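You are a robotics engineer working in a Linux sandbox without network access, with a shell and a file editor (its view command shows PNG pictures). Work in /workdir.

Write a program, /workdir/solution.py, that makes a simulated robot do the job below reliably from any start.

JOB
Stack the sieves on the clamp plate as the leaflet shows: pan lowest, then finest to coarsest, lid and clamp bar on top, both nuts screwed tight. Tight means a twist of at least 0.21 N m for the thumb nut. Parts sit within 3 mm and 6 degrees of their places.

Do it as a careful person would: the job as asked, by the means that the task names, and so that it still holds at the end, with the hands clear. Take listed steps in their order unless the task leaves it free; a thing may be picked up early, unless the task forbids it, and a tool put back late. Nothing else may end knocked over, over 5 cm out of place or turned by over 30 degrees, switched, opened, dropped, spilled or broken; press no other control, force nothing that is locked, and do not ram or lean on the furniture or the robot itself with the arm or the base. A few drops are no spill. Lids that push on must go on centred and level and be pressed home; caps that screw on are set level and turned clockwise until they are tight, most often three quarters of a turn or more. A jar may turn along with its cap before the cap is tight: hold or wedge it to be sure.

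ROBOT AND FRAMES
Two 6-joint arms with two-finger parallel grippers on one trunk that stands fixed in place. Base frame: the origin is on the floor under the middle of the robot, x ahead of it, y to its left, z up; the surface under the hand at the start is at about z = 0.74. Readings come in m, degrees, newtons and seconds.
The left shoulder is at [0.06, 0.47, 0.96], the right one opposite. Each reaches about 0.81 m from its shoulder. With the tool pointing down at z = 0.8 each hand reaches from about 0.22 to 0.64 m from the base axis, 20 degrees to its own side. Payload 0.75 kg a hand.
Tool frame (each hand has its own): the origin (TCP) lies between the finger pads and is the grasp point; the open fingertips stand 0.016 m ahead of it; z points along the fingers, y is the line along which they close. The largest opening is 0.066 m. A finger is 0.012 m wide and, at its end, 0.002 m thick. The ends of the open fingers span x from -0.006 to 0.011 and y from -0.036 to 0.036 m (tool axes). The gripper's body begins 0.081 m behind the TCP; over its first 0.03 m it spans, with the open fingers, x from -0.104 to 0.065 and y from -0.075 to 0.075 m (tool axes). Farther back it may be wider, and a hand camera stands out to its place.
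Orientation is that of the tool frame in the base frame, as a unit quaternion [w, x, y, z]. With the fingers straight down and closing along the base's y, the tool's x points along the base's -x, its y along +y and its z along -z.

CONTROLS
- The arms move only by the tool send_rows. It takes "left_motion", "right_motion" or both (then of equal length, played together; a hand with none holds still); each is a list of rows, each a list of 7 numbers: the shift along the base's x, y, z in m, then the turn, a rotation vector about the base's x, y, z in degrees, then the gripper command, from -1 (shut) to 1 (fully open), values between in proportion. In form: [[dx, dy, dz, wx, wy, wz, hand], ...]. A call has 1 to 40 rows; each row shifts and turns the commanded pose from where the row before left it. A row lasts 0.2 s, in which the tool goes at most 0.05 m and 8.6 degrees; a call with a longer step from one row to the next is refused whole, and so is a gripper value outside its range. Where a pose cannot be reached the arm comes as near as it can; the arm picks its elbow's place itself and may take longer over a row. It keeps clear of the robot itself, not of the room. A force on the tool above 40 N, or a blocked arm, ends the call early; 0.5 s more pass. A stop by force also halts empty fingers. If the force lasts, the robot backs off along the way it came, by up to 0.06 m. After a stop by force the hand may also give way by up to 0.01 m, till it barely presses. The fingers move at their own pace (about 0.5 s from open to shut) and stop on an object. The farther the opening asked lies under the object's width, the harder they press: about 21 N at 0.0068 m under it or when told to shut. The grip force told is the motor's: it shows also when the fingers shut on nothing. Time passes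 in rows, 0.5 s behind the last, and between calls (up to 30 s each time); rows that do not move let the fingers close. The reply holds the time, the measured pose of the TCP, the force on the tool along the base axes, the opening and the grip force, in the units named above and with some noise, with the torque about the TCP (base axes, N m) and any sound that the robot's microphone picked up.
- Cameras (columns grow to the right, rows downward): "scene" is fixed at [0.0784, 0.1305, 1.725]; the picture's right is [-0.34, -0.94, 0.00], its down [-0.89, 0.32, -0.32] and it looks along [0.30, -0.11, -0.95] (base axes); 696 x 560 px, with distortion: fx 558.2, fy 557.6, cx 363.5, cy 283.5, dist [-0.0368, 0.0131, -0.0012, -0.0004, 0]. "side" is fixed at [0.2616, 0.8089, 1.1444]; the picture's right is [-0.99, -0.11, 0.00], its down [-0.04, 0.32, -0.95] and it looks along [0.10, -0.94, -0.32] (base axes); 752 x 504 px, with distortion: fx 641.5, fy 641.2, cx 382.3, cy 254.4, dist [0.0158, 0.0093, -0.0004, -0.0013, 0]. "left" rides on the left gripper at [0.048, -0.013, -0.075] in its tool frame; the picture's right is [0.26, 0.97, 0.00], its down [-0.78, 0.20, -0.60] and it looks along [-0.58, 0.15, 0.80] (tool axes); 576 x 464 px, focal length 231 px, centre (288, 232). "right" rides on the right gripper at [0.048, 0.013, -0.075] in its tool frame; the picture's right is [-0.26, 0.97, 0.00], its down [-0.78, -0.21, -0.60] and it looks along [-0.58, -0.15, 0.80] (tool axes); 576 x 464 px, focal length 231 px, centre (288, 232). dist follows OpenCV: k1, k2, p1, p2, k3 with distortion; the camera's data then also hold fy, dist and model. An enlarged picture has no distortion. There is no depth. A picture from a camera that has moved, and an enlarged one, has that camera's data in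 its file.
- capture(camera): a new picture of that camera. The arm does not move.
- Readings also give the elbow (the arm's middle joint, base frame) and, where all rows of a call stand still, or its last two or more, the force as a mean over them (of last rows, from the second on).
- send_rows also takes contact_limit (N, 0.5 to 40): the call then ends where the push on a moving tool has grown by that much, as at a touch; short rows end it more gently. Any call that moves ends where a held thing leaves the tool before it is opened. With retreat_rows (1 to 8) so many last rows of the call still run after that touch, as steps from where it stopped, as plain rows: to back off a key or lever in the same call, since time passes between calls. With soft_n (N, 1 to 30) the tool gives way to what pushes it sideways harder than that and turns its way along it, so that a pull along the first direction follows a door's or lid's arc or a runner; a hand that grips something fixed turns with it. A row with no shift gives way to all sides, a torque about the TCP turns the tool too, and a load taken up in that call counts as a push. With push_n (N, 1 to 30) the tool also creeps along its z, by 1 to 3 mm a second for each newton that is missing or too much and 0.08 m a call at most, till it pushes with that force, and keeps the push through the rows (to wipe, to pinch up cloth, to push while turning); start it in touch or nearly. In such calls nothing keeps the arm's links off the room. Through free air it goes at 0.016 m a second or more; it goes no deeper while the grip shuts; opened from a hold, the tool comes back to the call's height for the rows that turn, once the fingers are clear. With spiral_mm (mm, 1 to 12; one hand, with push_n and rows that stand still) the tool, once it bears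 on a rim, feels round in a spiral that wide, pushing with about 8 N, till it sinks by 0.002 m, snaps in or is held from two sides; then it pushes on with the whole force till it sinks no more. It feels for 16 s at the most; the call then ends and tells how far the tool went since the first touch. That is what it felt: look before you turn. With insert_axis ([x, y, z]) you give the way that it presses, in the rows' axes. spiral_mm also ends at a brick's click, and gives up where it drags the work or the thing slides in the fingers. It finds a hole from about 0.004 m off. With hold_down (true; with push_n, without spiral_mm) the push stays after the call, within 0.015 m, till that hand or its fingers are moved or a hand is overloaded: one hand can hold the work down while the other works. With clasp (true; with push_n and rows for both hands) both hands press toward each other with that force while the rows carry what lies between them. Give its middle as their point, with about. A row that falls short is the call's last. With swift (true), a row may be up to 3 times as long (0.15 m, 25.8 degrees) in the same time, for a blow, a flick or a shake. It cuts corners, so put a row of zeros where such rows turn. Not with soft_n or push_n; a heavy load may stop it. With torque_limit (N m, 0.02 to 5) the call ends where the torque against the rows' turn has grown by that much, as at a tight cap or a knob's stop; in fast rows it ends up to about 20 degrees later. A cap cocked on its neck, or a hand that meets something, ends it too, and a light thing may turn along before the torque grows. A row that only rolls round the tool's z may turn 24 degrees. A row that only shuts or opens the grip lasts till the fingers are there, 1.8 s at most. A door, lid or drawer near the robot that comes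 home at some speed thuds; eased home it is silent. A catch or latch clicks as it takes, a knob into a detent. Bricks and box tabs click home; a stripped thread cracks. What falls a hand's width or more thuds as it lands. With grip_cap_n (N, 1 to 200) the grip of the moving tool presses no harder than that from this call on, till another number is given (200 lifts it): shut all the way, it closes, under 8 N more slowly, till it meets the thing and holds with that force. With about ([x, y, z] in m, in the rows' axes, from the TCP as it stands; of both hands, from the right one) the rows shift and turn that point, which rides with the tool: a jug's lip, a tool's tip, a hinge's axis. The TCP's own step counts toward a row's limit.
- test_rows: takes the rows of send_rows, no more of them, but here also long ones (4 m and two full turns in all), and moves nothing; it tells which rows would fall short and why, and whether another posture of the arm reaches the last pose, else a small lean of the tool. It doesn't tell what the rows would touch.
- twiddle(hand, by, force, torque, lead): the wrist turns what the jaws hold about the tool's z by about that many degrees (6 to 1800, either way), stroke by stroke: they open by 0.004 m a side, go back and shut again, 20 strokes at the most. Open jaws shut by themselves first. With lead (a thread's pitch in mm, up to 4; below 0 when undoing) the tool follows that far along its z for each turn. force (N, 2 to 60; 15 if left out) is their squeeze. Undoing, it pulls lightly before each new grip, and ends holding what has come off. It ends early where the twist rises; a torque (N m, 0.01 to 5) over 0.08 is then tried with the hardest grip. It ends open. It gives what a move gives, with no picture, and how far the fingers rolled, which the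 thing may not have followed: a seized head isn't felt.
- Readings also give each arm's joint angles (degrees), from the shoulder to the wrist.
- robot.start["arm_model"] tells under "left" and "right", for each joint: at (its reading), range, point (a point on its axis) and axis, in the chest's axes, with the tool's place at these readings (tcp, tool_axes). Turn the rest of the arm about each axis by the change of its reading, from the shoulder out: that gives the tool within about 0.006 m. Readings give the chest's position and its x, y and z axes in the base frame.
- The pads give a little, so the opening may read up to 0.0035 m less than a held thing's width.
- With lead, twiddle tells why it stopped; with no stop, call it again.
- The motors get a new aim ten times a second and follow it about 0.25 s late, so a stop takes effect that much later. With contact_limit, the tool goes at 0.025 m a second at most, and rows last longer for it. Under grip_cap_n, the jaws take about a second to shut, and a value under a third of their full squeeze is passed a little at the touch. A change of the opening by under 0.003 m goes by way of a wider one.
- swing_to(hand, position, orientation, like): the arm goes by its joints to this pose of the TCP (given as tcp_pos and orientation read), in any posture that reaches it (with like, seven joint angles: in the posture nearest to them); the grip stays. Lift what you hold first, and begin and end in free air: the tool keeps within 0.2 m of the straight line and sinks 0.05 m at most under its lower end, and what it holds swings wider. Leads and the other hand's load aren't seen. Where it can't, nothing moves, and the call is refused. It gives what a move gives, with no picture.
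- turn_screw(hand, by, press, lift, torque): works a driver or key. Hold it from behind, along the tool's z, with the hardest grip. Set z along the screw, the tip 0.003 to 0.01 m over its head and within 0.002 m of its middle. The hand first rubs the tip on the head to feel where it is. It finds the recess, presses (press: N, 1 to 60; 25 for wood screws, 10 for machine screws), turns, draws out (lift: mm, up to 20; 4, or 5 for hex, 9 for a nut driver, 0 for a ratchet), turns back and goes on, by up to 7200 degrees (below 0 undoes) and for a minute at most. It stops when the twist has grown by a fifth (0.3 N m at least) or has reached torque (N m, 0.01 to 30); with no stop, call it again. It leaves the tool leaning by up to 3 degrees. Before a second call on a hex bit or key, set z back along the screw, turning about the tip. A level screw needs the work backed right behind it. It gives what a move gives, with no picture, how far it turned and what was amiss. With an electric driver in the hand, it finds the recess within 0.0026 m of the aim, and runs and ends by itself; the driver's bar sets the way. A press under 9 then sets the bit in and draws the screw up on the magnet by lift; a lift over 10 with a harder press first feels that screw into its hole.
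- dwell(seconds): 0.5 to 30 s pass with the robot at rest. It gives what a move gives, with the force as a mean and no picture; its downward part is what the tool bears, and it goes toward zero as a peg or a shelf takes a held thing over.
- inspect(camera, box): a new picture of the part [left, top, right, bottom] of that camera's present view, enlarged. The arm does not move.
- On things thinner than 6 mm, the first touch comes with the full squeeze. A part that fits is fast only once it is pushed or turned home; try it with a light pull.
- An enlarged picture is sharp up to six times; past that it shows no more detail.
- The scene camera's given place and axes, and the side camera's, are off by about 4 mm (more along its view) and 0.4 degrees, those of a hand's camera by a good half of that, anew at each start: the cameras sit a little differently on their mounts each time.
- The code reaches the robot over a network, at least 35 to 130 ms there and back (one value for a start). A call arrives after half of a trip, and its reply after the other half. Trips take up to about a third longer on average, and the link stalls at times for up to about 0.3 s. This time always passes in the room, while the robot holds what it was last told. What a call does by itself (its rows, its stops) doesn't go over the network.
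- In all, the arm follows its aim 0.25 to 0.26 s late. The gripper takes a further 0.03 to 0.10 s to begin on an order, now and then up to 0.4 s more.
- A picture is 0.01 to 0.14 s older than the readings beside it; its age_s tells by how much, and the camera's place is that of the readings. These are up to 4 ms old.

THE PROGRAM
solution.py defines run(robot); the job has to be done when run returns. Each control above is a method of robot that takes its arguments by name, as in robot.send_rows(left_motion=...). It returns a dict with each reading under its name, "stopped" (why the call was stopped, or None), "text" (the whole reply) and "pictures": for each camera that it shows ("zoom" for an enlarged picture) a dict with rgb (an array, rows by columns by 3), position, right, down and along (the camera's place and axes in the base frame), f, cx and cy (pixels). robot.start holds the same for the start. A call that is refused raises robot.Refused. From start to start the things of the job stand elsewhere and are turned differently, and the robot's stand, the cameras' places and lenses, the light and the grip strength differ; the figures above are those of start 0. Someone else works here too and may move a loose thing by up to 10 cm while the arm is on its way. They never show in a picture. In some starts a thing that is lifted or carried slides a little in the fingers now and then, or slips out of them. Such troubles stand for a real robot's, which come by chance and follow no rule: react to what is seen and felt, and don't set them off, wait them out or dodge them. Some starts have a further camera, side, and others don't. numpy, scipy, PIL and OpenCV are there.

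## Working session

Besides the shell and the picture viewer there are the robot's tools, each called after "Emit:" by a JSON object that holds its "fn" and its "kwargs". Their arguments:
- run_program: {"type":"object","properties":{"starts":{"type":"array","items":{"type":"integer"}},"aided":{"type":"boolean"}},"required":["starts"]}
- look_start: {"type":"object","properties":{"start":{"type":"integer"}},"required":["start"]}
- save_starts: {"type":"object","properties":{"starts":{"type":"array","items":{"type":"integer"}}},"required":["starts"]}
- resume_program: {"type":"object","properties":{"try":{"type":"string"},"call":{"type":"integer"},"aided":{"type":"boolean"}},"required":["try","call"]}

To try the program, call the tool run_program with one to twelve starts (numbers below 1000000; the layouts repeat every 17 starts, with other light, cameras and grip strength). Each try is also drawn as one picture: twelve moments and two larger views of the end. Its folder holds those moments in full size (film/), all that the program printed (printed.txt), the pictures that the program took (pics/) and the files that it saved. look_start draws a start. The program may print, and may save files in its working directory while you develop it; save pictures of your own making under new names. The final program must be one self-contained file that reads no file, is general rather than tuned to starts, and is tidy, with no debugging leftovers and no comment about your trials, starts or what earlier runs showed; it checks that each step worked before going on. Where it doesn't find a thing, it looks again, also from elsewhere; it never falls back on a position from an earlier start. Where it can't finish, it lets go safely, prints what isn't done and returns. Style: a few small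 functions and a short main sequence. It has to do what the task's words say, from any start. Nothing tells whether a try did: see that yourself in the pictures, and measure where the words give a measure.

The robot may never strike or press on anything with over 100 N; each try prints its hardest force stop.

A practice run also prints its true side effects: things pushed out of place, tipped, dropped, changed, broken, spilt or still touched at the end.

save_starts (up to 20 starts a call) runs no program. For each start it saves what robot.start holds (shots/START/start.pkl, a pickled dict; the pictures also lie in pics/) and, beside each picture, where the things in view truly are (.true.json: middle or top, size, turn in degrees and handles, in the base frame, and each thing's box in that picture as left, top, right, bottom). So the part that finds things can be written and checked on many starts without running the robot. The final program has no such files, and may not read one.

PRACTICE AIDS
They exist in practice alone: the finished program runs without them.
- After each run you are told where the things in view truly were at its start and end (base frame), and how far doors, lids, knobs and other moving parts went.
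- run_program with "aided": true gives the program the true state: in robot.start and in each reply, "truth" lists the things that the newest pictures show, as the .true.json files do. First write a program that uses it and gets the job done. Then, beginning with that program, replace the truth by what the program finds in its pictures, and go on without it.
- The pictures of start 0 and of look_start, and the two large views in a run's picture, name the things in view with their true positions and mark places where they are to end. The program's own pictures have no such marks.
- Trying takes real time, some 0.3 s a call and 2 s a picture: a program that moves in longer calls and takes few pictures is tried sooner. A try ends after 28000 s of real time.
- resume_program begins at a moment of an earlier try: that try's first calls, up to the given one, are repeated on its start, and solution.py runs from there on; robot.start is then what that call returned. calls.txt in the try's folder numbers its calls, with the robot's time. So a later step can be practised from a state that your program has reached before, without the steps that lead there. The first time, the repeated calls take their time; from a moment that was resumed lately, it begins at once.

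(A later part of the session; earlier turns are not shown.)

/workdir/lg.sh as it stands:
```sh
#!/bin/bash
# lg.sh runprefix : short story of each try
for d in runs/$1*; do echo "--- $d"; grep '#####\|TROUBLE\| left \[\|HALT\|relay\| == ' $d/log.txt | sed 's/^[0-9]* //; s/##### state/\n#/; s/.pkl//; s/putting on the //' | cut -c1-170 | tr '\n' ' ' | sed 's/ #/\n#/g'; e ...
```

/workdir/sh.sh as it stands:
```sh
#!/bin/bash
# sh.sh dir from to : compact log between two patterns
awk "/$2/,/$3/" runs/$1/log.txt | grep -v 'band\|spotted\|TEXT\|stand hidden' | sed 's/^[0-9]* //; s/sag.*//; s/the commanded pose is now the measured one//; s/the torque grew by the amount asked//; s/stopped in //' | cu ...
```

```bash
cd /workdir && ./sh.sh 039_start38 'putting on the medium' 'putting on the coarse ' 420 | cut -c1-700; awk '/^l/ && NR>=160 && NR<=345 {print NR": "$0}' runs/039_start38/trace.txt | awk 'NR<30 || NR%5==0' | cut -c1-210
```

```text
##### state201.pkl putting on the medium sieve t= None 20:01:17;== medium sieve 1.43 left 25
d066 0.77 [-1.3 -0.7 8.9 -0.0 0.0 -0.0] ERR medium [0.9 -10.6 -0.1] tilt 9.6/10
d067 0.74 [-0.4 0.0 0.2 0.0 -0.1 0.0] ERR medium [0.5 -10.6 0.1] tilt 9.7/10;at grasp [0.1 0.3 -0.5 -0.0 0.1 -0.2];shut [0.1 0.2 -0.5 -0.1 0.1 -0.0] 0.0015 33.2
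d068 0.73 [0.5 0.7 0.5 1.1 0.6 0.2] ERR medium [0.6 -10.5 0.3] tilt 8.9/9
d069 sight 0.79 [0.4 0.4 -0.6 -0.1 0.0 0.0] vague 0.47 
d070 0.67 [0.2 -0.4 0.1 -0.9 -0.7 0.0] ERR medium [-1.4 -12.4 -0.9] tilt 0.9/1;above [-0.4 -0.6 11.4 -0.1 0.1 0.0];[-0.4 -0.6 11.4];[0.1 -0.1 14.7];[0.2 -0.0 9.6];[0.6 0.4 9.8];[0.5 1.0 8.8];[-0.3 0.1 8.1];[0.6 -0.2 7.8];[-0.0 -0.2 9.7];[0.4 -1.2 10.4];[-0.4 0.0 13.8];[0.2 0.6 15.5];[-0.5 -1.7 14.7];[-0.6 -1.9 22.2];[-0.2 1.1 20.2];[-0.3 0.8 17.5];[-1.0 0.8 7.2];[-0.2 0.2 13.9];[-1.4 1.1 8.1];[1.0 -1.8 14.2];[0.1 -0.3 12.2]
d071 0.69 [0.1 -0.0 -0.1 -0.1 -0.0 -0.0] ERR medium [-0.6 -12.9 0.2] tilt 1.9/3;stalled [('sieve pan', [0.537, 0.005, 0.785], 0), ('finest sieve', [0.537, 0.005, 0.811], 0), ('fine sieve', [0.536, 0.005, 0.837], 0), ('medium sieve', [0.538, 0.005, 0.879], 3), ('sieve clamp plate'
d072 sight 0.80 [0.0 0.0 0.3 0.0 0.0 -0.0] vague 0.49 
d073 0.69 [0.0 -0.1 0.1 -0.1 -0.1 0.0] ERR medium [-1.1 -11.6 0.3] tilt 0.6/1;above [-1.2 -0.4 8.5 0.5 -0.3 -0.9];[-1.2 -0.4 8.5];[-0.8 -0.2 8.3];[0.3 -0.7 8.6];[-0.7 0.0 8.3];[0.6 -0.7 8.3]
d074 0.69 [0.0 0.0 -0.1 0.0 0.0 0.0] ERR medium [-1.3 -12.2 -0.3] tilt 1.2/1;stalled [('sieve pan', [0.537, 0.005, 0.785], 0), ('finest sieve', [0.537, 0.005, 0.811], 0), ('fine sieve', [0.536, 0.005, 0.837], 0), ('medium sieve', [0.537, 0.004, 0.871], 1), ('sieve clamp plate'
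d075 sight 0.78 [-0.1 -0.1 -0.3 -0.0 0.0 -0.0] vague 0.46 
d076 0.67 [0.1 0.1 -0.1 0.3 -0.1 -0.0] ERR medium [-0.9 -11.9 -0.1] tilt 0.9/1;above [-0.0 -0.2 11.3 -0.2 -0.3 -0.1];[-0.0 -0.2 11.3];[0.6 -1.1 8.2];[0.8 -0.2 11.9];[1.2 -1.2 14.1];[1.4 -0.9 18.9];[0.1 1.0 17.9];[1.3 0.1 22.2];[1.5 -0.2 28.9];[1.2 0.0 38.0];[0.4 0.6 40.0];[1.0 0.6 46.6];[0.5 1.1 46.9];[-1.8 3.4 33.8];[-4.6 1.7 16.4];[-2.6 0.1 6.7];[-0.3 -1.8 6.6];[0.6 -1.4 6.4];[-0.3 0.6 5.4];[1.3 0.5 5.5];[2.8 0.9 5.3]
d077 0.66 [0.4 0.4 1.0 1.7 -0.4 -0.0] ERR medium [-0.9 -13.0 -0.8] tilt 6.7/7;stalled [('sieve pan', [0.537, 0.005, 0.785], 0), ('finest sieve', [0.537, 0.005, 0.811], 0), ('fine sieve', [0.536, 0.005, 0.837], 0), ('medium sieve', [0.536, 0.007, 0.866], 7), ('sieve clamp plate'
d078 sight 0.76 [-0.1 0.1 0.1 -0.0 -0.0 0.0] vague 0.47 
d079 0.67 [0.0 0.3 0.4 0.8 0.1 -0.0] ERR medium [-0.7 -11.6 -0.2] tilt 0.9/1;above [0.2 -1.8 1.9 -1.9 -2.8 -2.5];[0.2 -1.8 1.9];[1.2 -2.9 0.8]
d080 0.70 [-1.5 2.0 -1.3 2.4 3.4 -0.0] ERR medium [-1.0 -11.8 -0.5] tilt 0.2/0;left [-1.7 -0.9 -0.5] 0.2
##### state332.pkl putting on the coarse sieve t= None 20:06:38;
160: l -46.38 56.18 35.10 -3.11 64.32 -5.16 | -0.09 0.64 -0.23 0.00 0.00 0.00 | 0.07 -0.50 0.11 0.16 0.18 0.05 | 0.69 1.10 4.76 | 1.98 -4.36 13.61 -0.37 -1.71 0.35
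161: l -46.47 56.45 34.78 -2.96 64.50 -5.11 | -0.16 0.76 -0.43 -0.00 -0.00 0.00 | 0.09 -0.80 0.63 -0.11 -0.20 0.08 | 0.21 0.79 5.40 | 1.98 -4.36 13.61 -0.37 -1.71 0.35
162: l -46.43 56.42 34.97 -3.06 64.29 -5.03 | -0.05 0.77 -0.44 -0.00 0.00 0.00 | -0.02 -0.83 0.71 0.32 -0.48 -0.23 | 0.77 0.45 5.50 | 1.98 -4.36 13.61 -0.37 -1.71 0.35
163: l -46.53 56.15 35.61 -2.74 63.81 -5.27 | -0.09 0.55 -0.07 0.00 0.00 0.00 | 0.08 -0.40 -0.66 -0.09 0.78 -0.02 | 0.60 0.29 7.99 | 1.98 -4.36 13.61 -0.37 -1.71 0.35
164: l -46.50 56.38 34.75 -2.83 64.59 -5.29 | -0.05 0.63 -0.20 0.00 0.00 -0.00 | 0.05 -0.20 -0.77 -0.10 0.49 -0.00 | 1.00 -0.66 6.79 | 1.98 -4.36 13.61 -0.37 -1.71 0.35
165: l -46.45 56.14 34.48 -2.93 65.08 -5.29 | -0.00 -0.03 0.50 -0.00 0.00 0.00 | -0.07 -0.24 -0.65 0.27 0.68 0.06 | 0.08 -0.14 6.08 | 1.98 -4.36 13.61 -0.37 -1.71 0.35
166: l -46.54 56.20 33.77 -2.66 65.76 -5.23 | -0.01 0.30 -0.06 -0.00 -0.00 0.00 | 0.01 -0.11 -0.62 0.23 0.59 -0.08 | 0.71 0.43 4.50 | 1.98 -4.36 13.61 -0.37 -1.71 0.35
167: l -46.63 56.63 32.94 -2.42 66.35 -5.31 | -0.11 0.54 -0.21 0.00 0.00 0.00 | -0.09 0.03 -0.74 0.03 0.37 0.04 | 0.05 -1.42 4.07 | 1.98 -4.36 13.61 -0.37 -1.71 0.35
168: l -46.59 56.64 32.64 -2.39 66.72 -5.26 | 0.13 -0.01 0.44 -0.00 0.00 0.00 | -0.12 0.11 -2.05 -0.09 1.48 -0.03 | -0.30 -2.20 10.35 | 1.98 -4.36 13.61 -0.37 -1.71 0.35
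169: l -46.50 56.33 31.32 -2.48 68.20 -5.30 | 0.20 -0.42 0.74 -0.00 0.00 0.00 | -0.01 0.23 -0.08 -0.02 -0.03 0.17 | -0.01 -0.19 -2.10 | 1.98 -4.36 13.61 -0.37 -1.71 0.35
170: l -46.52 56.95 31.01 -2.50 68.17 -5.13 | -0.01 0.39 -0.23 0.00 -0.00 0.00 | 0.02 0.75 -1.63 -0.08 1.19 -0.07 | 0.10 -0.28 0.40 | 1.98 -4.36 13.61 -0.37 -1.71 0.35
171: l -46.51 58.15 29.07 -2.58 69.35 -5.19 | -0.00 0.45 -0.32 -0.00 -0.00 0.00 | -0.03 1.16 -1.10 -0.02 0.68 -0.08 | -0.50 -0.15 -7.17 | 1.98 -4.36 13.61 -0.37 -1.71 0.35
172: l -46.50 59.64 27.43 -2.60 70.03 -5.28 | 0.04 0.32 -0.54 -0.00 0.00 0.00 | -0.02 -0.40 -0.50 -0.03 0.70 -0.12 | -0.50 0.03 7.01 | 1.98 -4.36 13.61 -0.37 -1.71 0.35
173: l -46.48 59.82 26.53 -2.63 70.73 -5.40 | 0.03 0.58 -0.41 -0.00 0.00 0.00 | -0.07 -0.75 1.75 0.05 -0.74 0.07 | -1.73 0.93 -1.80 | 1.98 -4.36 13.61 -0.37 -1.71 0.35
174: l -46.49 59.65 27.24 -2.58 69.99 -5.33 | 0.06 0.58 -1.03 -0.00 0.00 0.00 | -0.09 0.20 -1.48 0.04 0.95 -0.16 | -0.02 -1.34 6.17 | 1.98 -4.36 13.61 -0.37 -1.71 0.35
175: l -46.48 59.43 26.49 -2.54 70.93 -5.49 | 0.10 -0.41 0.73 -0.00 0.00 0.00 | -0.08 0.20 -0.02 0.02 -0.08 0.14 | -0.56 -0.67 -2.10 | 1.98 -4.36 13.61 -0.37 -1.71 0.35
176: l -46.49 59.94 26.39 -2.52 70.85 -5.35 | 0.07 0.31 -0.08 0.00 0.00 -0.00 | -0.03 0.79 -2.69 0.18 1.51 0.10 | 1.35 -1.15 6.40 | 1.98 -4.36 13.61 -0.37 -1.71 0.35
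177: l -46.55 64.19 11.76 -2.37 80.76 -5.24 | -0.00 4.24 -13.41 -0.04 9.17 0.19 | -0.03 0.82 -0.53 0.06 0.44 -0.25 | -0.75 0.52 -6.70 | 1.98 -4.36 13.61 -0.37 -1.71 0.35
178: l -51.21 43.79 52.24 -0.25 61.59 -11.13 | -4.63 -21.21 41.01 2.06 -19.61 -5.65 | -0.39 0.32 -0.84 0.22 0.60 -0.05 | -2.21 -3.04 1.19 | 1.98 -4.36 13.61 -0.37 -1.71 0.35
179: l -50.96 41.32 56.02 -1.10 57.63 -10.41 | 0.65 -2.80 4.62 -1.07 -4.55 0.78 | 0.25 0.03 0.01 0.28 -0.18 -0.24 | 3.11 1.84 -0.12 | 3.97 -1.62 12.55 -0.54 -1.61 0.68
180: l -46.27 54.90 34.31 -3.36 65.66 -4.94 | 4.43 13.54 -21.71 -2.54 8.20 5.71 | 0.27 -0.13 -0.04 -0.07 0.24 -0.17 | 1.79 2.34 1.47 | 2.18 -2.68 12.61 -0.54 -1.48 0.43
181: l -50.68 41.74 58.77 -1.18 54.53 -10.68 | -4.67 -12.71 23.93 2.32 -11.13 -5.57 | -0.27 0.01 -0.10 -0.09 0.05 0.37 | -2.34 -2.19 0.41 | 0.56 -4.79 11.29 -0.50 -1.62 0.05
182: l -46.02 54.41 34.98 -3.49 65.53 -5.13 | 4.93 12.65 -23.70 -2.22 10.96 5.18 | 0.20 -0.46 1.11 -0.11 -0.75 -0.45 | 1.06 1.91 -0.97 | 2.67 -2.81 10.92 -0.51 -1.55 0.59
183: l -46.37 55.55 35.20 -3.29 64.23 -5.07 | -0.57 1.90 -1.48 0.32 -0.27 0.60 | -0.18 0.08 -1.08 -0.02 0.85 0.16 | -1.22 -2.03 5.11 | 1.71 -4.53 11.79 -0.27 -1.69 -0.00
184: l -46.37 56.05 34.15 -3.31 65.08 -4.91 | 0.19 0.42 0.03 0.00 0.00 -0.00 | -0.12 -0.24 0.90 0.07 -0.54 0.06 | -1.43 -0.08 -2.49 | 2.57 -3.11 8.19 -0.21 -1.59 0.26
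185: l -46.40 55.73 34.84 -3.23 64.54 -4.86 | 0.09 -0.09 -0.21 0.00 -0.00 0.00 | 0.10 -0.39 1.00 -0.04 -0.77 0.39 | 0.61 1.04 -1.07 | 3.09 -3.08 9.08 -0.26 -1.60 0.31
186: l -46.39 55.22 35.90 -3.27 63.77 -4.47 | -0.10 -0.12 0.06 -0.00 0.00 0.00 | 0.09 0.36 -1.73 -0.18 0.98 0.12 | 1.76 -1.18 6.09 | 2.94 -3.34 9.35 -0.25 -1.54 0.36
187: l -46.33 55.78 34.69 -3.45 64.75 -4.35 | -0.04 0.21 0.52 0.00 0.00 0.00 | -0.05 0.39 -0.31 0.32 0.14 0.15 | 0.40 0.22 -2.69 | 1.52 -2.39 4.45 0.05 -1.39 0.42
188: l -46.44 55.88 34.53 -3.13 64.89 -4.20 | -0.06 -0.29 0.16 0.00 0.00 0.00 | -0.10 0.16 0.14 0.09 -0.18 -0.28 | -0.63 -0.52 -2.52 | 1.38 -2.47 5.36 -0.09 -1.35 0.49
189: l -46.47 55.80 34.71 -3.04 64.71 -4.48 | 0.07 -0.24 0.04 0.00 -0.00 0.00 | -0.15 -0.40 1.34 0.25 -1.01 0.06 | -1.10 -0.05 -2.91 | 1.59 -2.30 6.20 -0.11 -1.38 0.43
194: l -46.55 55.65 36.56 -2.65 62.92 -4.64 | 0.05 0.47 -0.01 0.00 -0.00 -0.00 | -0.08 -0.82 0.69 0.00 -0.19 0.24 | -1.18 -0.09 5.11 | 2.66 -1.98 7.78 -0.17 -1.38 0.55
199: l -46.28 55.07 34.03 -3.33 65.88 -4.96 | 4.60 13.11 -24.71 -2.37 11.43 5.81 | 0.36 1.06 -0.62 -0.10 0.31 -0.15 | 2.72 2.70 -8.59 | 2.97 -2.61 10.24 -0.32 -1.46 0.61
204: l -46.08 54.05 38.09 -3.74 62.51 -4.62 | 0.19 -0.26 -0.19 -0.00 -0.00 -0.00 | -0.20 -0.38 0.27 0.07 -0.33 -0.10 | -1.18 -1.83 3.02 | 3.59 -4.90 16.07 -0.50 -2.03 0.33
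209: l -46.10 54.61 37.98 -3.62 62.46 -4.86 | 0.04 0.00 0.43 -0.00 0.00 0.00 | -0.08 -0.08 -1.00 0.33 0.80 0.04 | 0.60 -0.64 6.34 | 4.06 -3.92 10.65 -0.20 -1.64 0.38
214: l -46.46 55.95 32.49 -2.79 67.86 -4.96 | -0.17 -0.32 0.99 -0.00 -0.00 0.00 | 0.17 1.68 -5.03 -0.04 3.05 0.08 | 3.48 -1.29 9.60 | 4.06 -3.92 10.65 -0.20 -1.64 0.38
219: l -46.62 62.77 14.57 -2.70 80.17 -4.57 | -0.28 0.18 0.61 -0.00 -0.00 -0.00 | 0.25 0.65 -0.08 0.03 0.21 0.03 | 1.58 2.72 -7.22 | 4.06 -3.92 10.65 -0.20 -1.64 0.38
224: l -46.70 65.29 16.08 -1.93 77.15 -5.14 | 0.03 -0.14 0.24 0.00 -0.00 0.00 | -0.18 -1.67 3.57 0.64 -1.76 -0.54 | -0.88 1.03 -1.50 | 4.06 -3.92 10.65 -0.20 -1.64 0.38
229: l -52.17 44.76 49.65 2.15 65.72 -12.22 | -4.67 -18.81 32.47 1.95 -13.23 -6.01 | -0.31 1.01 1.08 0.14 -0.55 0.03 | -4.21 0.62 -17.06 | 4.06 -3.92 10.65 -0.20 -1.64 0.38
234: l -45.67 54.64 37.41 -4.30 62.96 -4.23 | 4.49 12.85 -21.43 -2.20 8.71 5.42 | 0.01 0.21 0.03 -0.07 -0.51 -1.48 | 0.82 -0.97 -1.83 | 7.44 -4.38 20.00 -1.30 -2.47 0.52
239: l -46.12 51.07 44.50 -4.35 57.10 -2.87 | -0.04 -0.73 0.34 -0.00 0.00 -0.00 | 0.00 0.40 0.43 -0.01 -0.81 0.16 | 0.40 -0.25 -6.29 | 2.19 -9.82 20.00 -1.11 -2.45 -0.28
244: l -46.06 49.86 49.60 -4.67 51.83 -1.80 | 0.09 0.10 0.27 0.00 -0.00 -0.00 | -0.05 -0.58 1.16 -0.22 -1.83 0.60 | 0.64 -1.85 1.86 | 3.34 -7.02 20.00 -1.58 -2.61 0.39
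288: l -37.78 35.34 87.57 29.23 29.06 -56.43 | -59.44 63.95 -32.61 33.36 -58.05 -74.34 | -0.11 1.03 0.71 0.99 -0.59 -0.39 | -3.61 2.15 -13.24 | 4.12 -2.04 10.04 0.98 -1.55 0.27
293: l -37.49 42.25 87.58 38.67 22.87 -66.44 | 0.20 0.12 -0.01 0.00 -0.00 -0.00 | -0.10 0.20 0.13 0.51 -0.14 -0.43 | -0.99 -0.18 -2.29 | 7.72 -4.98 19.19 -0.06 -1.98 0.73
298: l -44.67 41.82 52.78 -9.98 49.95 3.41 | 9.55 15.08 -25.58 -7.37 10.50 12.01 | 0.37 0.86 -0.15 0.19 0.23 -0.39 | 3.20 3.38 -9.33 | 7.06 -2.74 17.21 -0.75 -2.02 1.00
303: l -44.29 42.11 54.38 -11.63 48.25 4.48 | 0.01 -0.62 0.12 0.00 -0.00 0.00 | -0.08 0.62 0.68 -0.03 -1.19 -0.08 | 0.29 -0.88 -9.63 | 5.43 -4.27 20.00 -1.45 -2.54 0.75
308: l -44.25 39.77 59.84 -12.65 42.36 5.99 | 0.07 -0.89 0.33 0.00 -0.00 -0.00 | 0.08 0.22 1.38 -0.98 -1.60 1.09 | -0.61 0.19 -8.79 | 6.31 -2.30 20.00 -1.70 -2.71 0.80
313: l -44.01 38.38 65.45 -15.27 36.16 9.59 | -0.06 -0.22 0.72 0.00 -0.00 0.00 | 0.07 -0.23 0.45 -0.66 -1.39 1.05 | 1.94 -1.05 2.71 | 7.39 -3.16 20.00 -1.58 -2.54 1.09
318: l -43.90 35.87 72.11 -18.33 28.60 14.69 | 0.06 0.05 0.71 0.00 -0.00 0.00 | -0.09 -0.09 -0.03 -0.35 -1.27 0.70 | 2.09 -2.52 4.28 | 7.39 -3.16 20.00 -1.58 -2.54 1.09
323: l -43.90 34.14 77.17 -22.53 21.82 20.91 | 0.09 -0.01 0.79 0.00 0.00 -0.00 | -0.17 -0.20 -0.11 -0.43 -1.19 0.95 | 1.70 -2.87 6.04 | 7.39 -3.16 20.00 -1.58 -2.54 1.09
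328: l -43.94 32.56 81.30 -28.75 16.01 29.63 | 0.15 -0.47 1.07 0.00 -0.00 0.00 | -0.17 -0.11 0.13 -0.80 -1.13 1.14 | 0.90 -1.78 3.18 | 7.39 -3.16 20.00 -1.58 -2.54 1.09
333: l -44.30 42.24 42.38 -10.50 60.23 2.37 | -0.23 14.29 -34.87 11.28 39.17 -20.87 | 0.17 0.07 1.53 -0.36 -1.40 0.21 | 1.34 0.67 -8.88 | 5.77 -3.21 20.00 -1.72 -2.46 0.91
338: l -44.38 39.73 60.49 -12.84 40.46 5.92 | -0.04 -1.30 3.58 -0.65 -6.17 1.29 | 0.06 0.29 1.00 -1.02 -1.08 1.21 | -1.13 -0.18 -7.91 | 7.13 -4.21 20.00 -1.45 -2.55 0.65
343: l -44.23 37.64 65.72 -14.99 34.39 8.90 | 0.03 -1.05 0.42 0.00 -0.00 -0.00 | 0.05 0.37 1.16 -1.08 -1.46 1.42 | -0.64 0.19 -9.02 | 6.20 -2.67 20.00 -1.57 -2.48 0.96
```

```bash
cd /workdir && grep -h TEXT runs/039_*/log.txt | cut -c1-200 | head; ./sh.sh 039_start40 'putting on the coarsest' 'putting on the clamp' 420 | grep -v 'ERR thumb' | cut -c1-500; ./sh.sh 039_start26 'putting on the finest' 'TROUBLE' 420 | cut -c1-500;  ./sh.sh 039_start24 'putting on the pan' 'putting on the finest' 420 | cut -c1-500; ./lg.sh 039_start40 | cut -c1-250;  grep -B22 stalled runs/039_start24/log.txt | grep -v band | cut -c1-110 | sed 's/^[0-9]* //; s/down //' | tr '\n' ';'
```

```text
39 TEXT 77 ['stopped in row 1 (right hand): the held thing left the tool; the commanded pose is now the measured one']
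56 TEXT 107 ['stopped in row 1 (right hand): the held thing left the tool; the commanded pose is now the measured one']
72 TEXT 299 ['left hand out of reach, approached as far as the arm can: row 3 (row 3: the arm is stretched; short by 0.017 m and 1.0 degrees)']
##### state259.pkl putting on the coarsest sieve t= None 20:02:10;== coarsest sieve 1.94 left 45
d072 0.64 [-0.8 1.3 3.9 0.7 1.3 -0.0] ERR coarse [7.0 -8.9 2.7] tilt 0.3/0
d073 0.63 [0.0 0.5 -0.2 0.2 -0.2 -0.0] ERR coarse [7.0 -8.5 2.5] tilt 0.4/0;at grasp [0.6 0.3 0.3 -0.4 -0.2 0.5];shut [0.8 0.3 0.4 -0.3 -0.3 0.4] 0.0026 33.5
d074 0.68 [1.1 0.1 1.2 1.0 -0.1 0.0] ERR coarse [7.8 -7.8 2.5] tilt 1.2/1
d075 sight 0.88 [0.0 0.5 0.8 0.1 -0.1 0.0] vague 0.55 
d076 0.68 [0.9 -0.3 -0.9 0.3 0.2 -0.0] ERR coarse [9.4 -10.7 2.3] tilt 0.9/1;above [0.2 0.2 10.3 0.5 -0.1 -0.5];[0.2 0.2 10.3];[0.6 -0.0 6.3];[-0.6 -0.2 4.1];[0.8 -1.2 7.6];[0.3 -1.5 11.8];[0.8 0.3 11.1];[-0.0 0.2 11.5];[-0.9 0.5 7.3];[-0.6 0.2 4.5];[0.1 -0.1 3.5];[0.5 -0.7 3.3];[0.6 -1.1 2.8];[0.1 -0.1 2.8]
d077 0.58 [0.0 -0.2 -0.2 -2.6 -0.5 0.0] ERR coarse [7.6 -10.0 2.6] tilt 0.6/0;left [0.1 -0.2 2.6] 0.6;TROUBLE the coarsest sieve doesn't sit properly attempt>put_on>place
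d078 0.68 [-0.0 -0.1 -0.1 -0.4 -0.5 -0.1];stand moved 0.15095505509840582
d079 0.26 [1.2 -0.8 -0.0 0.1 -1.1 0.0] ERR sieve  [6.0 -11.9 2.0] tilt 1.1/0
d080 0.23 [-1.0 -1.4 0.2 -0.7 0.8 -0.0] ERR sieve  [4.3 -12.2 2.2] tilt 1.0/0
d081 0.61 [-0.2 0.5 -1.2 -0.1 -0.6 0.0] ERR sieve  [7.6 -9.9 -1.2] tilt 0.6/0
d082 0.03 [-0.4 2.0 -0.1 -0.1 -0.1 0.0] ERR clamp  [-262.1 -114.6 -7.1] tilt 0.1/0
d083 0.03 [-0.3 1.6 -0.1 -0.1 -0.1 0.0] ERR clamp  [-262.0 -115.1 -7.1] tilt 0.1/0
d085 0.13 [0.2 -0.3 -0.1 0.4 -0.2 -0.0] ERR clamp  [-193.6 107.9 -7.1] tilt 0.4/0
d086 0.13 [0.6 3.7 -0.1 -0.1 0.6 0.0] ERR clamp  [-193.0 112.0 -7.1] tilt 0.6/0
d087 0.12 [4.3 6.1 -0.1 -0.1 0.0 0.0] ERR clamp  [-193.4 111.2 -9.1] tilt 0.1/0
d088 0.13 [-0.9 -0.3 0.1 0.2 0.0 0.0] ERR clamp  [-142.3 154.5 -6.9] tilt 0.2/0
d089 0.13 [-3.4 2.0 0.0 -0.1 0.1 0.0] ERR clamp  [-144.8 156.9 -7.0] tilt 0.1/0
d090 0.09 [0.2 0.4 -0.0 0.0 -0.0 0.0] ERR clamp  [-143.9 153.1 -9.0] tilt 0.0/0
d091 0.68 [-0.5 -0.1 -0.6 -0.4 -1.0 -0.1] ERR clamp  [7.5 -9.3 -0.6] tilt 1.1/0
d097 0.68 [-0.2 0.5 -1.7 0.1 -0.8 0.0] ERR coarse [7.3 -9.5 0.9] tilt 0.2/0
d098 0.64 [-0.1 0.5 0.5 0.3 0.0 0.0] ERR coarse [7.1 -9.0 1.4] tilt 0.3/0;at grasp [0.5 -0.2 -0.7 0.5 -0.6 0.7];shut [0.4 -0.2 -0.7 0.5 -0.6 0.5] 0.0028 33.3
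d099 0.71 [1.6 1.4 -0.4 -0.3 -0.3 -0.0] ERR coarse [7.1 -9.1 1.2] tilt 0.4/0
d100 sight 0.80 [-0.0 0.1 -0.9 0.1 0.0 -0.0] vague 0.40 
d101 0.67 [2.3 -0.6 -1.3 -0.8 -0.5 0.0] ERR coarse [9.5 -9.6 -0.9] tilt 0.8/0;above [0.7 -0.2 9.7 -0.4 -0.3 -0.3];[0.7 -0.2 9.7];[-3.0 3.4 7.1];[-1.3 1.1 7.0];[-1.2 1.4 6.7];[-0.1 1.0 7.3];[0.5 -0.4 4.9];[0.8 -1.3 1.7];[1.5 -0.8 -1.2]
d102 0.64 [-2.3 0.4 1.0 0.9 -0.5 0.0] ERR coarse [7.4 -9.3 -0.2] tilt 0.5/0;left [-0.8 -0.4 -0.2] 0.5
##### state351.pkl putting on the lid t= None 20:05:20;== lid 1.94 left 50
d103 0.70 [-2.7 2.5 6.4 -0.2 1.0 -0.0] ERR sieve  [5.2 -7.4 5.1] tilt 0.6/0
d104 0.59 [0.3 -0.0 -0.4 0.8 -0.7 -0.0] ERR sieve  [5.3 -7.6 4.8] tilt 0.5/0;at grasp [0.6 0.3 -0.2 0.1 -0.3 -0.2];shut [0.5 0.2 -0.0 -0.1 -0.4 -0.3] 0.0167 32.6
d105 0.60 [0.6 -0.9 1.0 -0.4 -0.5 -0.0] ERR sieve  [5.8 -7.8 5.0] tilt 0.0/0
d106 sight 0.92 [-0.6 -0.4 -2.5 -0.1 -0.0 0.0] vague 0.44 
d107 0.57 [-0.2 -0.3 -0.2 -0.1 0.1 0.0] ERR sieve  [7.1 -9.8 0.3] tilt 0.9/1;above [0.5 -0.6 11.0 -0.2 -0.1 -0.0];[0.5 -0.6 11.0];[0.5 -0.2 8.0];[-1.2 -0.1 4.4];[-1.3 0.6 2.2];[-1.2 -0.5 2.5];[0.3 -1.0 0.9]
d108 0.67 [1.5 0.1 -1.0 -0.1 0.5 0.0] ERR sieve  [9.3 -10.6 -0.1] tilt 0.4/0;left [1.8 -0.8 -0.1] 0.4
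##### state382.pkl putting on the clamp bar t= None 20:06:38;
##### state91.pkl putting on the finest sieve t= None 19:56:29;== finest sieve 1.98 right 45
d045 0.73 [-1.5 -0.5 0.1 -1.1 -0.4 -0.0] ERR finest [-3.2 0.1 -0.4] tilt 8.6/9
d046 0.69 [0.3 0.1 0.5 -0.0 -0.1 -0.0] ERR finest [-3.0 0.2 0.1] tilt 8.6/9;at grasp [0.4 0.6 0.8 0.0 0.2 0.2];shut [0.4 0.6 0.6 0.0 0.2 0.2] 0.0029 23.9
d047 0.76 [0.7 0.3 1.0 -0.1 0.7 0.1] ERR finest [-2.7 0.7 0.6] tilt 8.4/9
d048 sight 0.76 [-0.3 0.1 -0.2 -0.1 0.0 0.0] vague 0.23 
d049 0.72 [0.2 0.4 -0.0 0.6 -0.5 -0.0] ERR finest [-2.4 2.0 0.6] tilt 1.0/2;above [0.4 0.2 12.0 -0.1 -0.4 -0.1];[0.4 0.2 12.0];[-0.1 0.3 9.2];[0.2 0.6 7.6];[-0.2 0.0 3.5];[0.5 0.4 1.4];[0.4 0.2 1.4];[1.5 1.6 1.4]
d050 0.69 [-1.5 -1.5 0.9 -0.3 4.3 -0.1] ERR finest [-2.0 1.2 0.2] tilt 5.4/5;left [0.1 0.1 2.2] 5.4;TROUBLE the finest sieve doesn't sit properly attempt>put_on>place;
##### state65.pkl putting on the pan t= None 19:56:49;== pan 1.22 left 40;relay 2.04621765973687 [[1.   0.   0.   0.4 ];[0.   1.   0.   0.12];[0.   0.   1.   0.75];[0.   0.   0.   1.  ]]
d041 0.62 [-1.9 -0.5 2.3 -1.2 -0.3 -0.2] ERR sieve  [-2.2 0.1 0.3] tilt 10.9/12
d042 0.59 [0.0 0.2 0.5 0.5 -0.6 0.1] ERR sieve  [-2.3 0.1 0.7] tilt 11.4/12;at grasp [0.5 -0.7 -0.2 -0.3 0.1 0.2];shut [0.5 -0.8 -0.1 -0.2 0.2 0.2] 0.0022 33.3
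d043 0.56 [0.2 -0.8 -0.1 1.7 0.4 0.3] ERR sieve  [-1.8 -0.4 1.6] tilt 10.7/11;[0.6 0.1 11.8];[-0.1 0.1 9.7];[-0.9 0.5 5.9];[-0.0 0.0 2.5];[0.8 -1.0 1.6];[1.1 -1.1 1.5];[1.5 -1.2 1.2]
d044 0.69 [0.6 0.2 -1.5 0.7 -0.6 -0.0] ERR sieve  [0.5 -0.8 -0.3] tilt 0.8/0
d045 0.69 [-0.1 -0.1 0.1 -1.2 0.1 -0.0] ERR sieve  [0.4 -0.6 -0.2] tilt 0.6/0;at grasp [-0.3 -0.1 0.1 0.0 0.4 -0.2];shut [0.6 -0.4 0.5 0.2 0.2 -0.1] 0.0028 33.2
d046 0.69 [-0.6 -0.1 1.2 0.5 0.2 -0.0] ERR sieve  [-0.1 -0.8 -0.2] tilt 0.3/0
d047 sight 0.67 [-0.3 0.5 0.6 -0.1 0.1 -0.1] vague 0.18 
d048 0.69 [0.5 -0.4 -0.7 -0.4 0.1 0.0] ERR sieve  [0.2 -0.9 -0.4] tilt 0.8/1;above [-0.6 0.6 11.7 -0.2 -0.8 -0.5];[-0.6 0.6 11.7];[-0.1 0.4 8.3];[-0.0 -0.0 6.3];[0.6 0.2 5.3];[0.7 -0.3 3.1];[0.8 0.2 1.8];[0.9 0.6 1.9];[0.9 0.8 1.9]
d049 0.66 [-0.4 -0.7 -2.3 0.6 0.4 0.0] ERR sieve  [-0.3 -0.3 -0.5] tilt 0.7/0;left [0.5 0.0 -0.5] 0.7
##### state126.pkl putting on the finest sieve t= None 19:59:12;
--- runs/039_start40

#0 finding the kit t= None 19:51:36 
#65 pan t= None 19:55:08 == pan 2.03 right 45 left [0.0 0.0 0.0] 0.5 
#100 finest sieve t= None 19:56:10 == finest sieve 2.01 right 40 left [-0.6 -0.4 0.7] 0.5 
#131 fine sieve t= None 19:57:27 == fine sieve 2.0 right 35 left [1.5 0.6 0.5] 0.5 
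#166 medium sieve t= None 19:58:48 == medium sieve 1.67 left 45 left [0.5 -2.3 1.5] 0.3 
#224 coarse sieve t= None 20:00:52 == coarse sieve 2.11 right 30 left [-0.2 0.4 1.1] 0.3 
#259 coarsest sieve t= None 20:02:10 == coarsest sieve 1.94 left 45 left [0.1 -0.2 2.6] 0.6 TROUBLE the coarsest sieve doesn't sit properly attempt>put_on>place == coarsest sieve 2.24 right 35 left [-0.8 -0.4 -0.2] 0.5 
#351 lid t= None 20:05:20 == lid 1.94 left 50 left [1.8 -0.8 -0.1] 0.4 
#382 clamp bar t= None 20:06:38 == clamp bar 1.81 right 50 left [0.6 0.5 -0.9] 0.4 
#432 left nut t= None 20:08:31 == left nut 1.98 right 40 left [0.4 0.1 -0.4] 0.1 
#468 right nut t= None 20:09:54 == right nut 2.04 right 25 left [0.9 -0.0 -0.2] 0.2 
#494 tightening the left nut t= None 20:11:02 TROUBLE something is in the left hand's way attempt>tighten>turn_nut>trim 
#534 tightening the right nut t= None 20:12:35 
#554 end t= 929.5 20:13:34 
[-0.1 0.0 3.8];[-0.1 -0.0 3.8];[-0.1 -0.0 3.7];d091 locate 0.93 [-0.3 0.9 -4.2 -0.3 -3.3 0.4] ERR clamp  [-1.0 -0.5 -0.5] tilt 0.3/0;left [-0.4 0.9 -0.4] 0.3;##### state363.pkl putting on the left nut t= None 20:08:00;== left nut 1.9 right 50;d092 locate 0.76 [1.1 0.2 -0.3 0.4 0.0 -0.0] ERR thumb  [-0.6 0.1 0.3] tilt 0.4/0;d093 locate 0.80 [0.5 -0.5 -0.2 -0.2 -0.4 -0.0] ERR thumb  [-0.1 -0.4 0.1] tilt 0.3/0;at grasp [0.1 -0.7 1.3 -0.1 -0.2 0.0];shut [0.0 -0.8 1.3 -0.1 -0.3 0.1] 0.0287 32.9;d094 locate 0.92 [0.3 -0.9 1.6 0.2 -0.4 0.0] ERR thumb  [-0.7 -0.5 -0.3] tilt 0.4/0;d095 sight 0.73 [-0.5 -0.1 -0.1 -0.1 0.0 0.0] vague 0.46 sag [0.1 0.2 0.0 -0.0 0.0 -0.0];d096 locate 0.90 [-0.0 -0.0 -0.1 -0.1 0.0 0.0] ERR thumb  [0.3 0.1 -0.2] tilt 0.9/1;above [-0.2 0.1 7.3 0.2 -0.1 0.0];[-0.2 0.1 7.3];[-0.4 -0.6 4.4];[-0.1 -0.3 4.4];[0.1 0.1 4.0];[0.1 -0.1 4.2];[0.2 -0.1 4.2];d097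 locate 0.89 [0.6 0.5 -0.1 0.1 -0.1 0.0] ERR thumb  [-0.2 -0.3 0.2] tilt 0.7/0;stalled [('sieve pan', [0.536, 0.005, 0.785], 0), ('finest sieve', [0.536, 0.005, 0.811], 0), ('fine sieve';d098 sight 0.78 [-0.0 -0.0 0.2 0.0 -0.0 0.0] vague 0.49 sag [0.0 0.1 -0.1 -0.0 0.0 -0.0];d099 locate 0.90 [0.0 0.0 -0.0 -0.0 -0.0 0.0] ERR thumb  [-0.4 -0.7 0.8] tilt 0.4/0;above [0.1 0.9 6.8 0.3 0.2 0.1];[0.1 0.9 6.8];[-0.3 0.2 4.8];[-0.5 -0.2 4.8];[-0.3 0.0 4.8];[0.3 0.1 4.8];[0.3 0.9 4.3];d100 locate 0.88 [0.5 0.4 -0.1 0.1 -0.1 -0.0] ERR thumb  [0.3 0.5 0.6] tilt 0.7/1;stalled [('sieve pan', [0.536, 0.005, 0.785], 0), ('finest sieve', [0.536, 0.005, 0.811], 0), ('fine sieve';
```

```bash
cd /workdir; ls; ls src; wc -l src/*.py; cat build.sh; cat ed.py
```

```text
a1.py
a10.py
a11.py
a12.py
a13.py
a14.py
a15.py
a2.py
a3.py
a3h.py
a4.py
a5.py
a6.py
a7.py
a8.py
a9.py
b1.py
b2.py
b3.py
b4.py
b5.py
b6.py
build.sh
bundle.py
c1.py
c2.py
dbg.py
dump.py
dv.py
ed.py
lg.sh
mont.py
off.py
partial.py
picks.py
pics
runs
s1.py
s2.py
s3.py
s4.py
s5.py
s6.py
seaterr.py
sh.sh
shots
solution.py
src
src_v1
src_v2
st.py
st.sh
start0
t1.py
t2.py
t3.py
t4.py
t5.py
t6.py
t7.py
t8.py
t9.py
v
a_geom.py
b_shapes.py
c_vision.py
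d_arm.py
e_bench.py
f_survey.py
g_plan.py
h_handle.py
i_nuts.py
j_main.py
kin0.py
   94 src/a_geom.py
  135 src/b_shapes.py
  180 src/c_vision.py
  207 src/d_arm.py
   59 src/e_bench.py
  139 src/f_survey.py
  147 src/g_plan.py
  232 src/h_handle.py
  102 src/i_nuts.py
   68 src/j_main.py
   46 src/kin0.py
 1409 total
#!/bin/bash
# build.sh [extra files]: join the sources into solution.py
cd /workdir; python3 - "$@" <<'P'
import glob,sys
fs=sorted(glob.glob('src/[a-y]_*.py'))+sys.argv[1:]
open('solution.py','w').write('\n\n'.join(open(f).read().rstrip('\n')+'\n' for f in fs))
compile(open('solution.py').read(),'solution.py','exec')
P
def sub(f,a,b):
    import glob
    if len(f)==1: f=glob.glob(f'/workdir/src/{f}_*.py')[0]
    s=open(f).read(); assert s.count(a)==1,(f,a,s.count(a)); open(f,'w').write(s.replace(a,b))
def cut(f,a,b,new):
    import glob
    if len(f)==1: f=glob.glob(f'/workdir/src/{f}_*.py')[0]
    s=open(f).read(); i=s.index(a); j=s.index(b,i) if b else len(s); open(f,'w').write(s[:i]+new+s[j:])
```

```bash
cd /workdir; cat lg.sh sh.sh; cat src/dbg.py src/partial.py 2>/dev/null; cat dbg.py partial.py 2>/dev/null
```

```text
#!/bin/bash
# lg.sh runprefix : short story of each try
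for d in runs/$1*; do echo "--- $d"; grep '#####\|TROUBLE\| left \[\|HALT\|relay\| == ' $d/log.txt | sed 's/^[0-9]* //; s/##### state/\n#/; s/.pkl//; s/putting on the //' | cut -c1-170 | tr '\n' ' ' | sed 's/ #/\n#/g'; echo; done
#!/bin/bash
# sh.sh dir from to : compact log between two patterns
awk "/$2/,/$3/" runs/$1/log.txt | grep -v 'band\|spotted\|TEXT\|stand hidden' | sed 's/^[0-9]* //; s/sag.*//; s/the commanded pose is now the measured one//; s/the torque grew by the amount asked//; s/stopped in //' | cut -c1-200 | head -${4:-200} | tr '\n' ';' | sed 's/;d\([0-9]\)/\nd\1/g; s/;#/\n#/g; s/down //g; s/locate //g'; echo
import time as _time, pickle, os
np.set_printoptions(suppress=True,linewidth=200,precision=2)
_n=[0]
def mmdeg(s): return '[%s]'%' '.join('%.1f'%x for x in np.array(s)/np.r_[[MM]*3,[DEG]*3][:len(s)])
def log(*a):
    with open('log.txt','a') as f: print('%.0f'%_time.process_time(),*a,file=f)
def show(view,T,things,screens,text,s=1.3):
    im=(255*(view.rgb/255)**.7).astype(np.uint8)[:,:,::-1].copy()
    im=cv2.resize(im,None,fx=s,fy=s,interpolation=cv2.INTER_CUBIC)
    if things:
      e=Edges(view,T,things,screens)
      if len(e.points):
        px,n,J=e.project(T); o,w,_=e.match(T,1.0)
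        for p,k in zip(px,w*np.exp(-.5*o**2)): cv2.circle(im,tuple(int(round(((x+.5)*s-.5)*8)) for x in p),8,((0,255,0) if k>.4 else (0,0,255)),-1,cv2.LINE_AA,3)
    if view.T[2,3]<1.4 and abs(view.T[1,3])<.7: im=im[::-1,::-1].copy()
    _n[0]+=1; cv2.putText(im,text,(4,im.shape[0]-8),0,.6,(0,255,255),2); cv2.imwrite('d%03d.jpg'%_n[0],im,[1,80]); log('d%03d'%_n[0],text)
def truth_bench(bench,truth):
    nuts=['left nut','right nut']
    for t in truth:
        n=t['name'];c=np.array(t['centre']);c[2]-=t['size'][2]/2
        if 'board' in n or 'leaf' in n or 'plate' in n: continue
        if 'bar' in n: bench.stand=shift(c[0]+.125,c[1],.768);bench.board=bench.stand@shift(-.03,0,-.018)
        n={'sieve pan':'pan','sieve lid':'lid'}.get(n,n)
        if 'nut' in n: n=nuts.pop()
        [p for p in bench.parts if p.name==n][0].T=shift(*c)
def tb():
    import traceback,sys
    return '>'.join(f.name for f in traceback.extract_tb(sys.exc_info()[2]))
def save(bench,left,what):
    f='state%d.pkl'%bench.robot.n;log('#####',f,what,'t=',getattr(bench.robot,'__dict__').get('last',{}).get('time_s'),_time.strftime('%H:%M:%S'))
    pickle.dump(dict(n=bench.robot.n,left=left,stand=bench.stand,board=bench.board,camera_error=bench.camera_error,trunk=bench.trunk,parts=[(p.T,p.placed) for p in bench.parts],arms=[{k:v for k,v in a.__dict__.items() if k not in('robot','part','lens','reply')} for a in bench.arms]),open(f,'wb'))
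def resumed(robot,b):
    if 'STATE' not in globals(): return b
    d=pickle.loads(STATE);robot.n=d['n']
    for k in ('left','stand','board','camera_error','trunk'): setattr(b,k,d[k])
    for p,(T,x) in zip(b.parts,d['parts']): p.T,p.placed=T,x
    for a,x in zip(b.arms,d['arms']): a.__dict__.update(x)
    return b
def final(bench):
    save(bench,0,'end')
    if bench.stand is not None:
        for c in ('scene','side'):
            try: v=photograph(bench.robot,c);cv2.imwrite('end_%s.jpg'%c,photograph(bench.robot,c,v.box(apply(bench.stand,(0,0,.1)),.13)).rgb[:,:,::-1])
            except bench.robot.Refused: pass
class Spy:
    def __init__(s,r): 
        s.r=r;s.n=0;s.start=dict(r.start);s.Refused=r.Refused
        if 'STATE' in globals():
            p=dict(f=231,cx=288,cy=232,right=[1,0,0],down=[0,1,0],along=[0,0,1],position=[0,0,0],rgb=np.zeros((464,576,3),np.uint8))
            s.start.update({'pictures':dict(left=p,right=p),'chest position':[0,0,.96],'arm_model':{k:dict(point=[0,[.06,y,0]]) for k,y in(('left',.47),('right',-.47))}})
    def __getattr__(s,k):
        def call(**kw):
            s.n+=1;o=getattr(s.r,k)(**kw);s.last=o
            if o.get('pictures'): _truth['now']=o.get('truth')
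            x=[l for l in o['text'].split('\n') if not l.startswith(('left_','right_','time_s','chest','left joints allow','right joints allow'))]
            if x and k not in('capture','inspect'): log('TEXT',s.n,x)
            return o
        return call
def trace(a,q0,qt):
    f=lambda x:' '.join('%.2f'%v for v in x)
    with open('trace.txt','a') as o: print(a.name[0],f(qt/DEG),'|',f((qt-q0)/DEG),'|',f((a.q-qt)/DEG),'|',f(step_to(links(qt)[-1],links(a.q)[-1])[:3]/MM),'|',f(a.bias/np.repeat((MM,DEG),3)),file=o)
_truth={}
def versus(shape,T):
    h={id(SIEVE):.032,id(PAN):.032,id(LID):.028,id(BAR):.008,id(NUT):.017}.get(id(shape))
    if not h or not _truth.get('now'): return ''
    c=apply(T,(0,0,h/2));t=min(_truth['now'],key=lambda t:norm(c-t['centre']) if 'centre' in t else 9)
    return ' ERR %s %s tilt %.1f/%s'%(t['name'][:6],mmdeg(c-t['centre']),tilt(T)/DEG,t.get('tilt'))
def stalled(arm,bench):
    if not _truth.get('now'): return
    v=arm.picture();locate(v,arm.part.shape,arm.tool()@arm.hold,(2,3))
    log('stalled',[(t['name'],t['centre'],t['tilt']) for t in _truth['now'] if 'centre' in t and norm(np.array(t['centre'][:2])-bench.stand[:2,3])<.08],bench.stand[:3,3].round(4).tolist())
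    for c in ('side',):
        try: v=photograph(bench.robot,c);cv2.imwrite('stall%d.jpg'%_n[0],photograph(bench.robot,c,v.box((arm.tool()@arm.hold)[:3,3],.1)).rgb[:,:,::-1])
        except bench.robot.Refused: pass
PARTIAL=1
```

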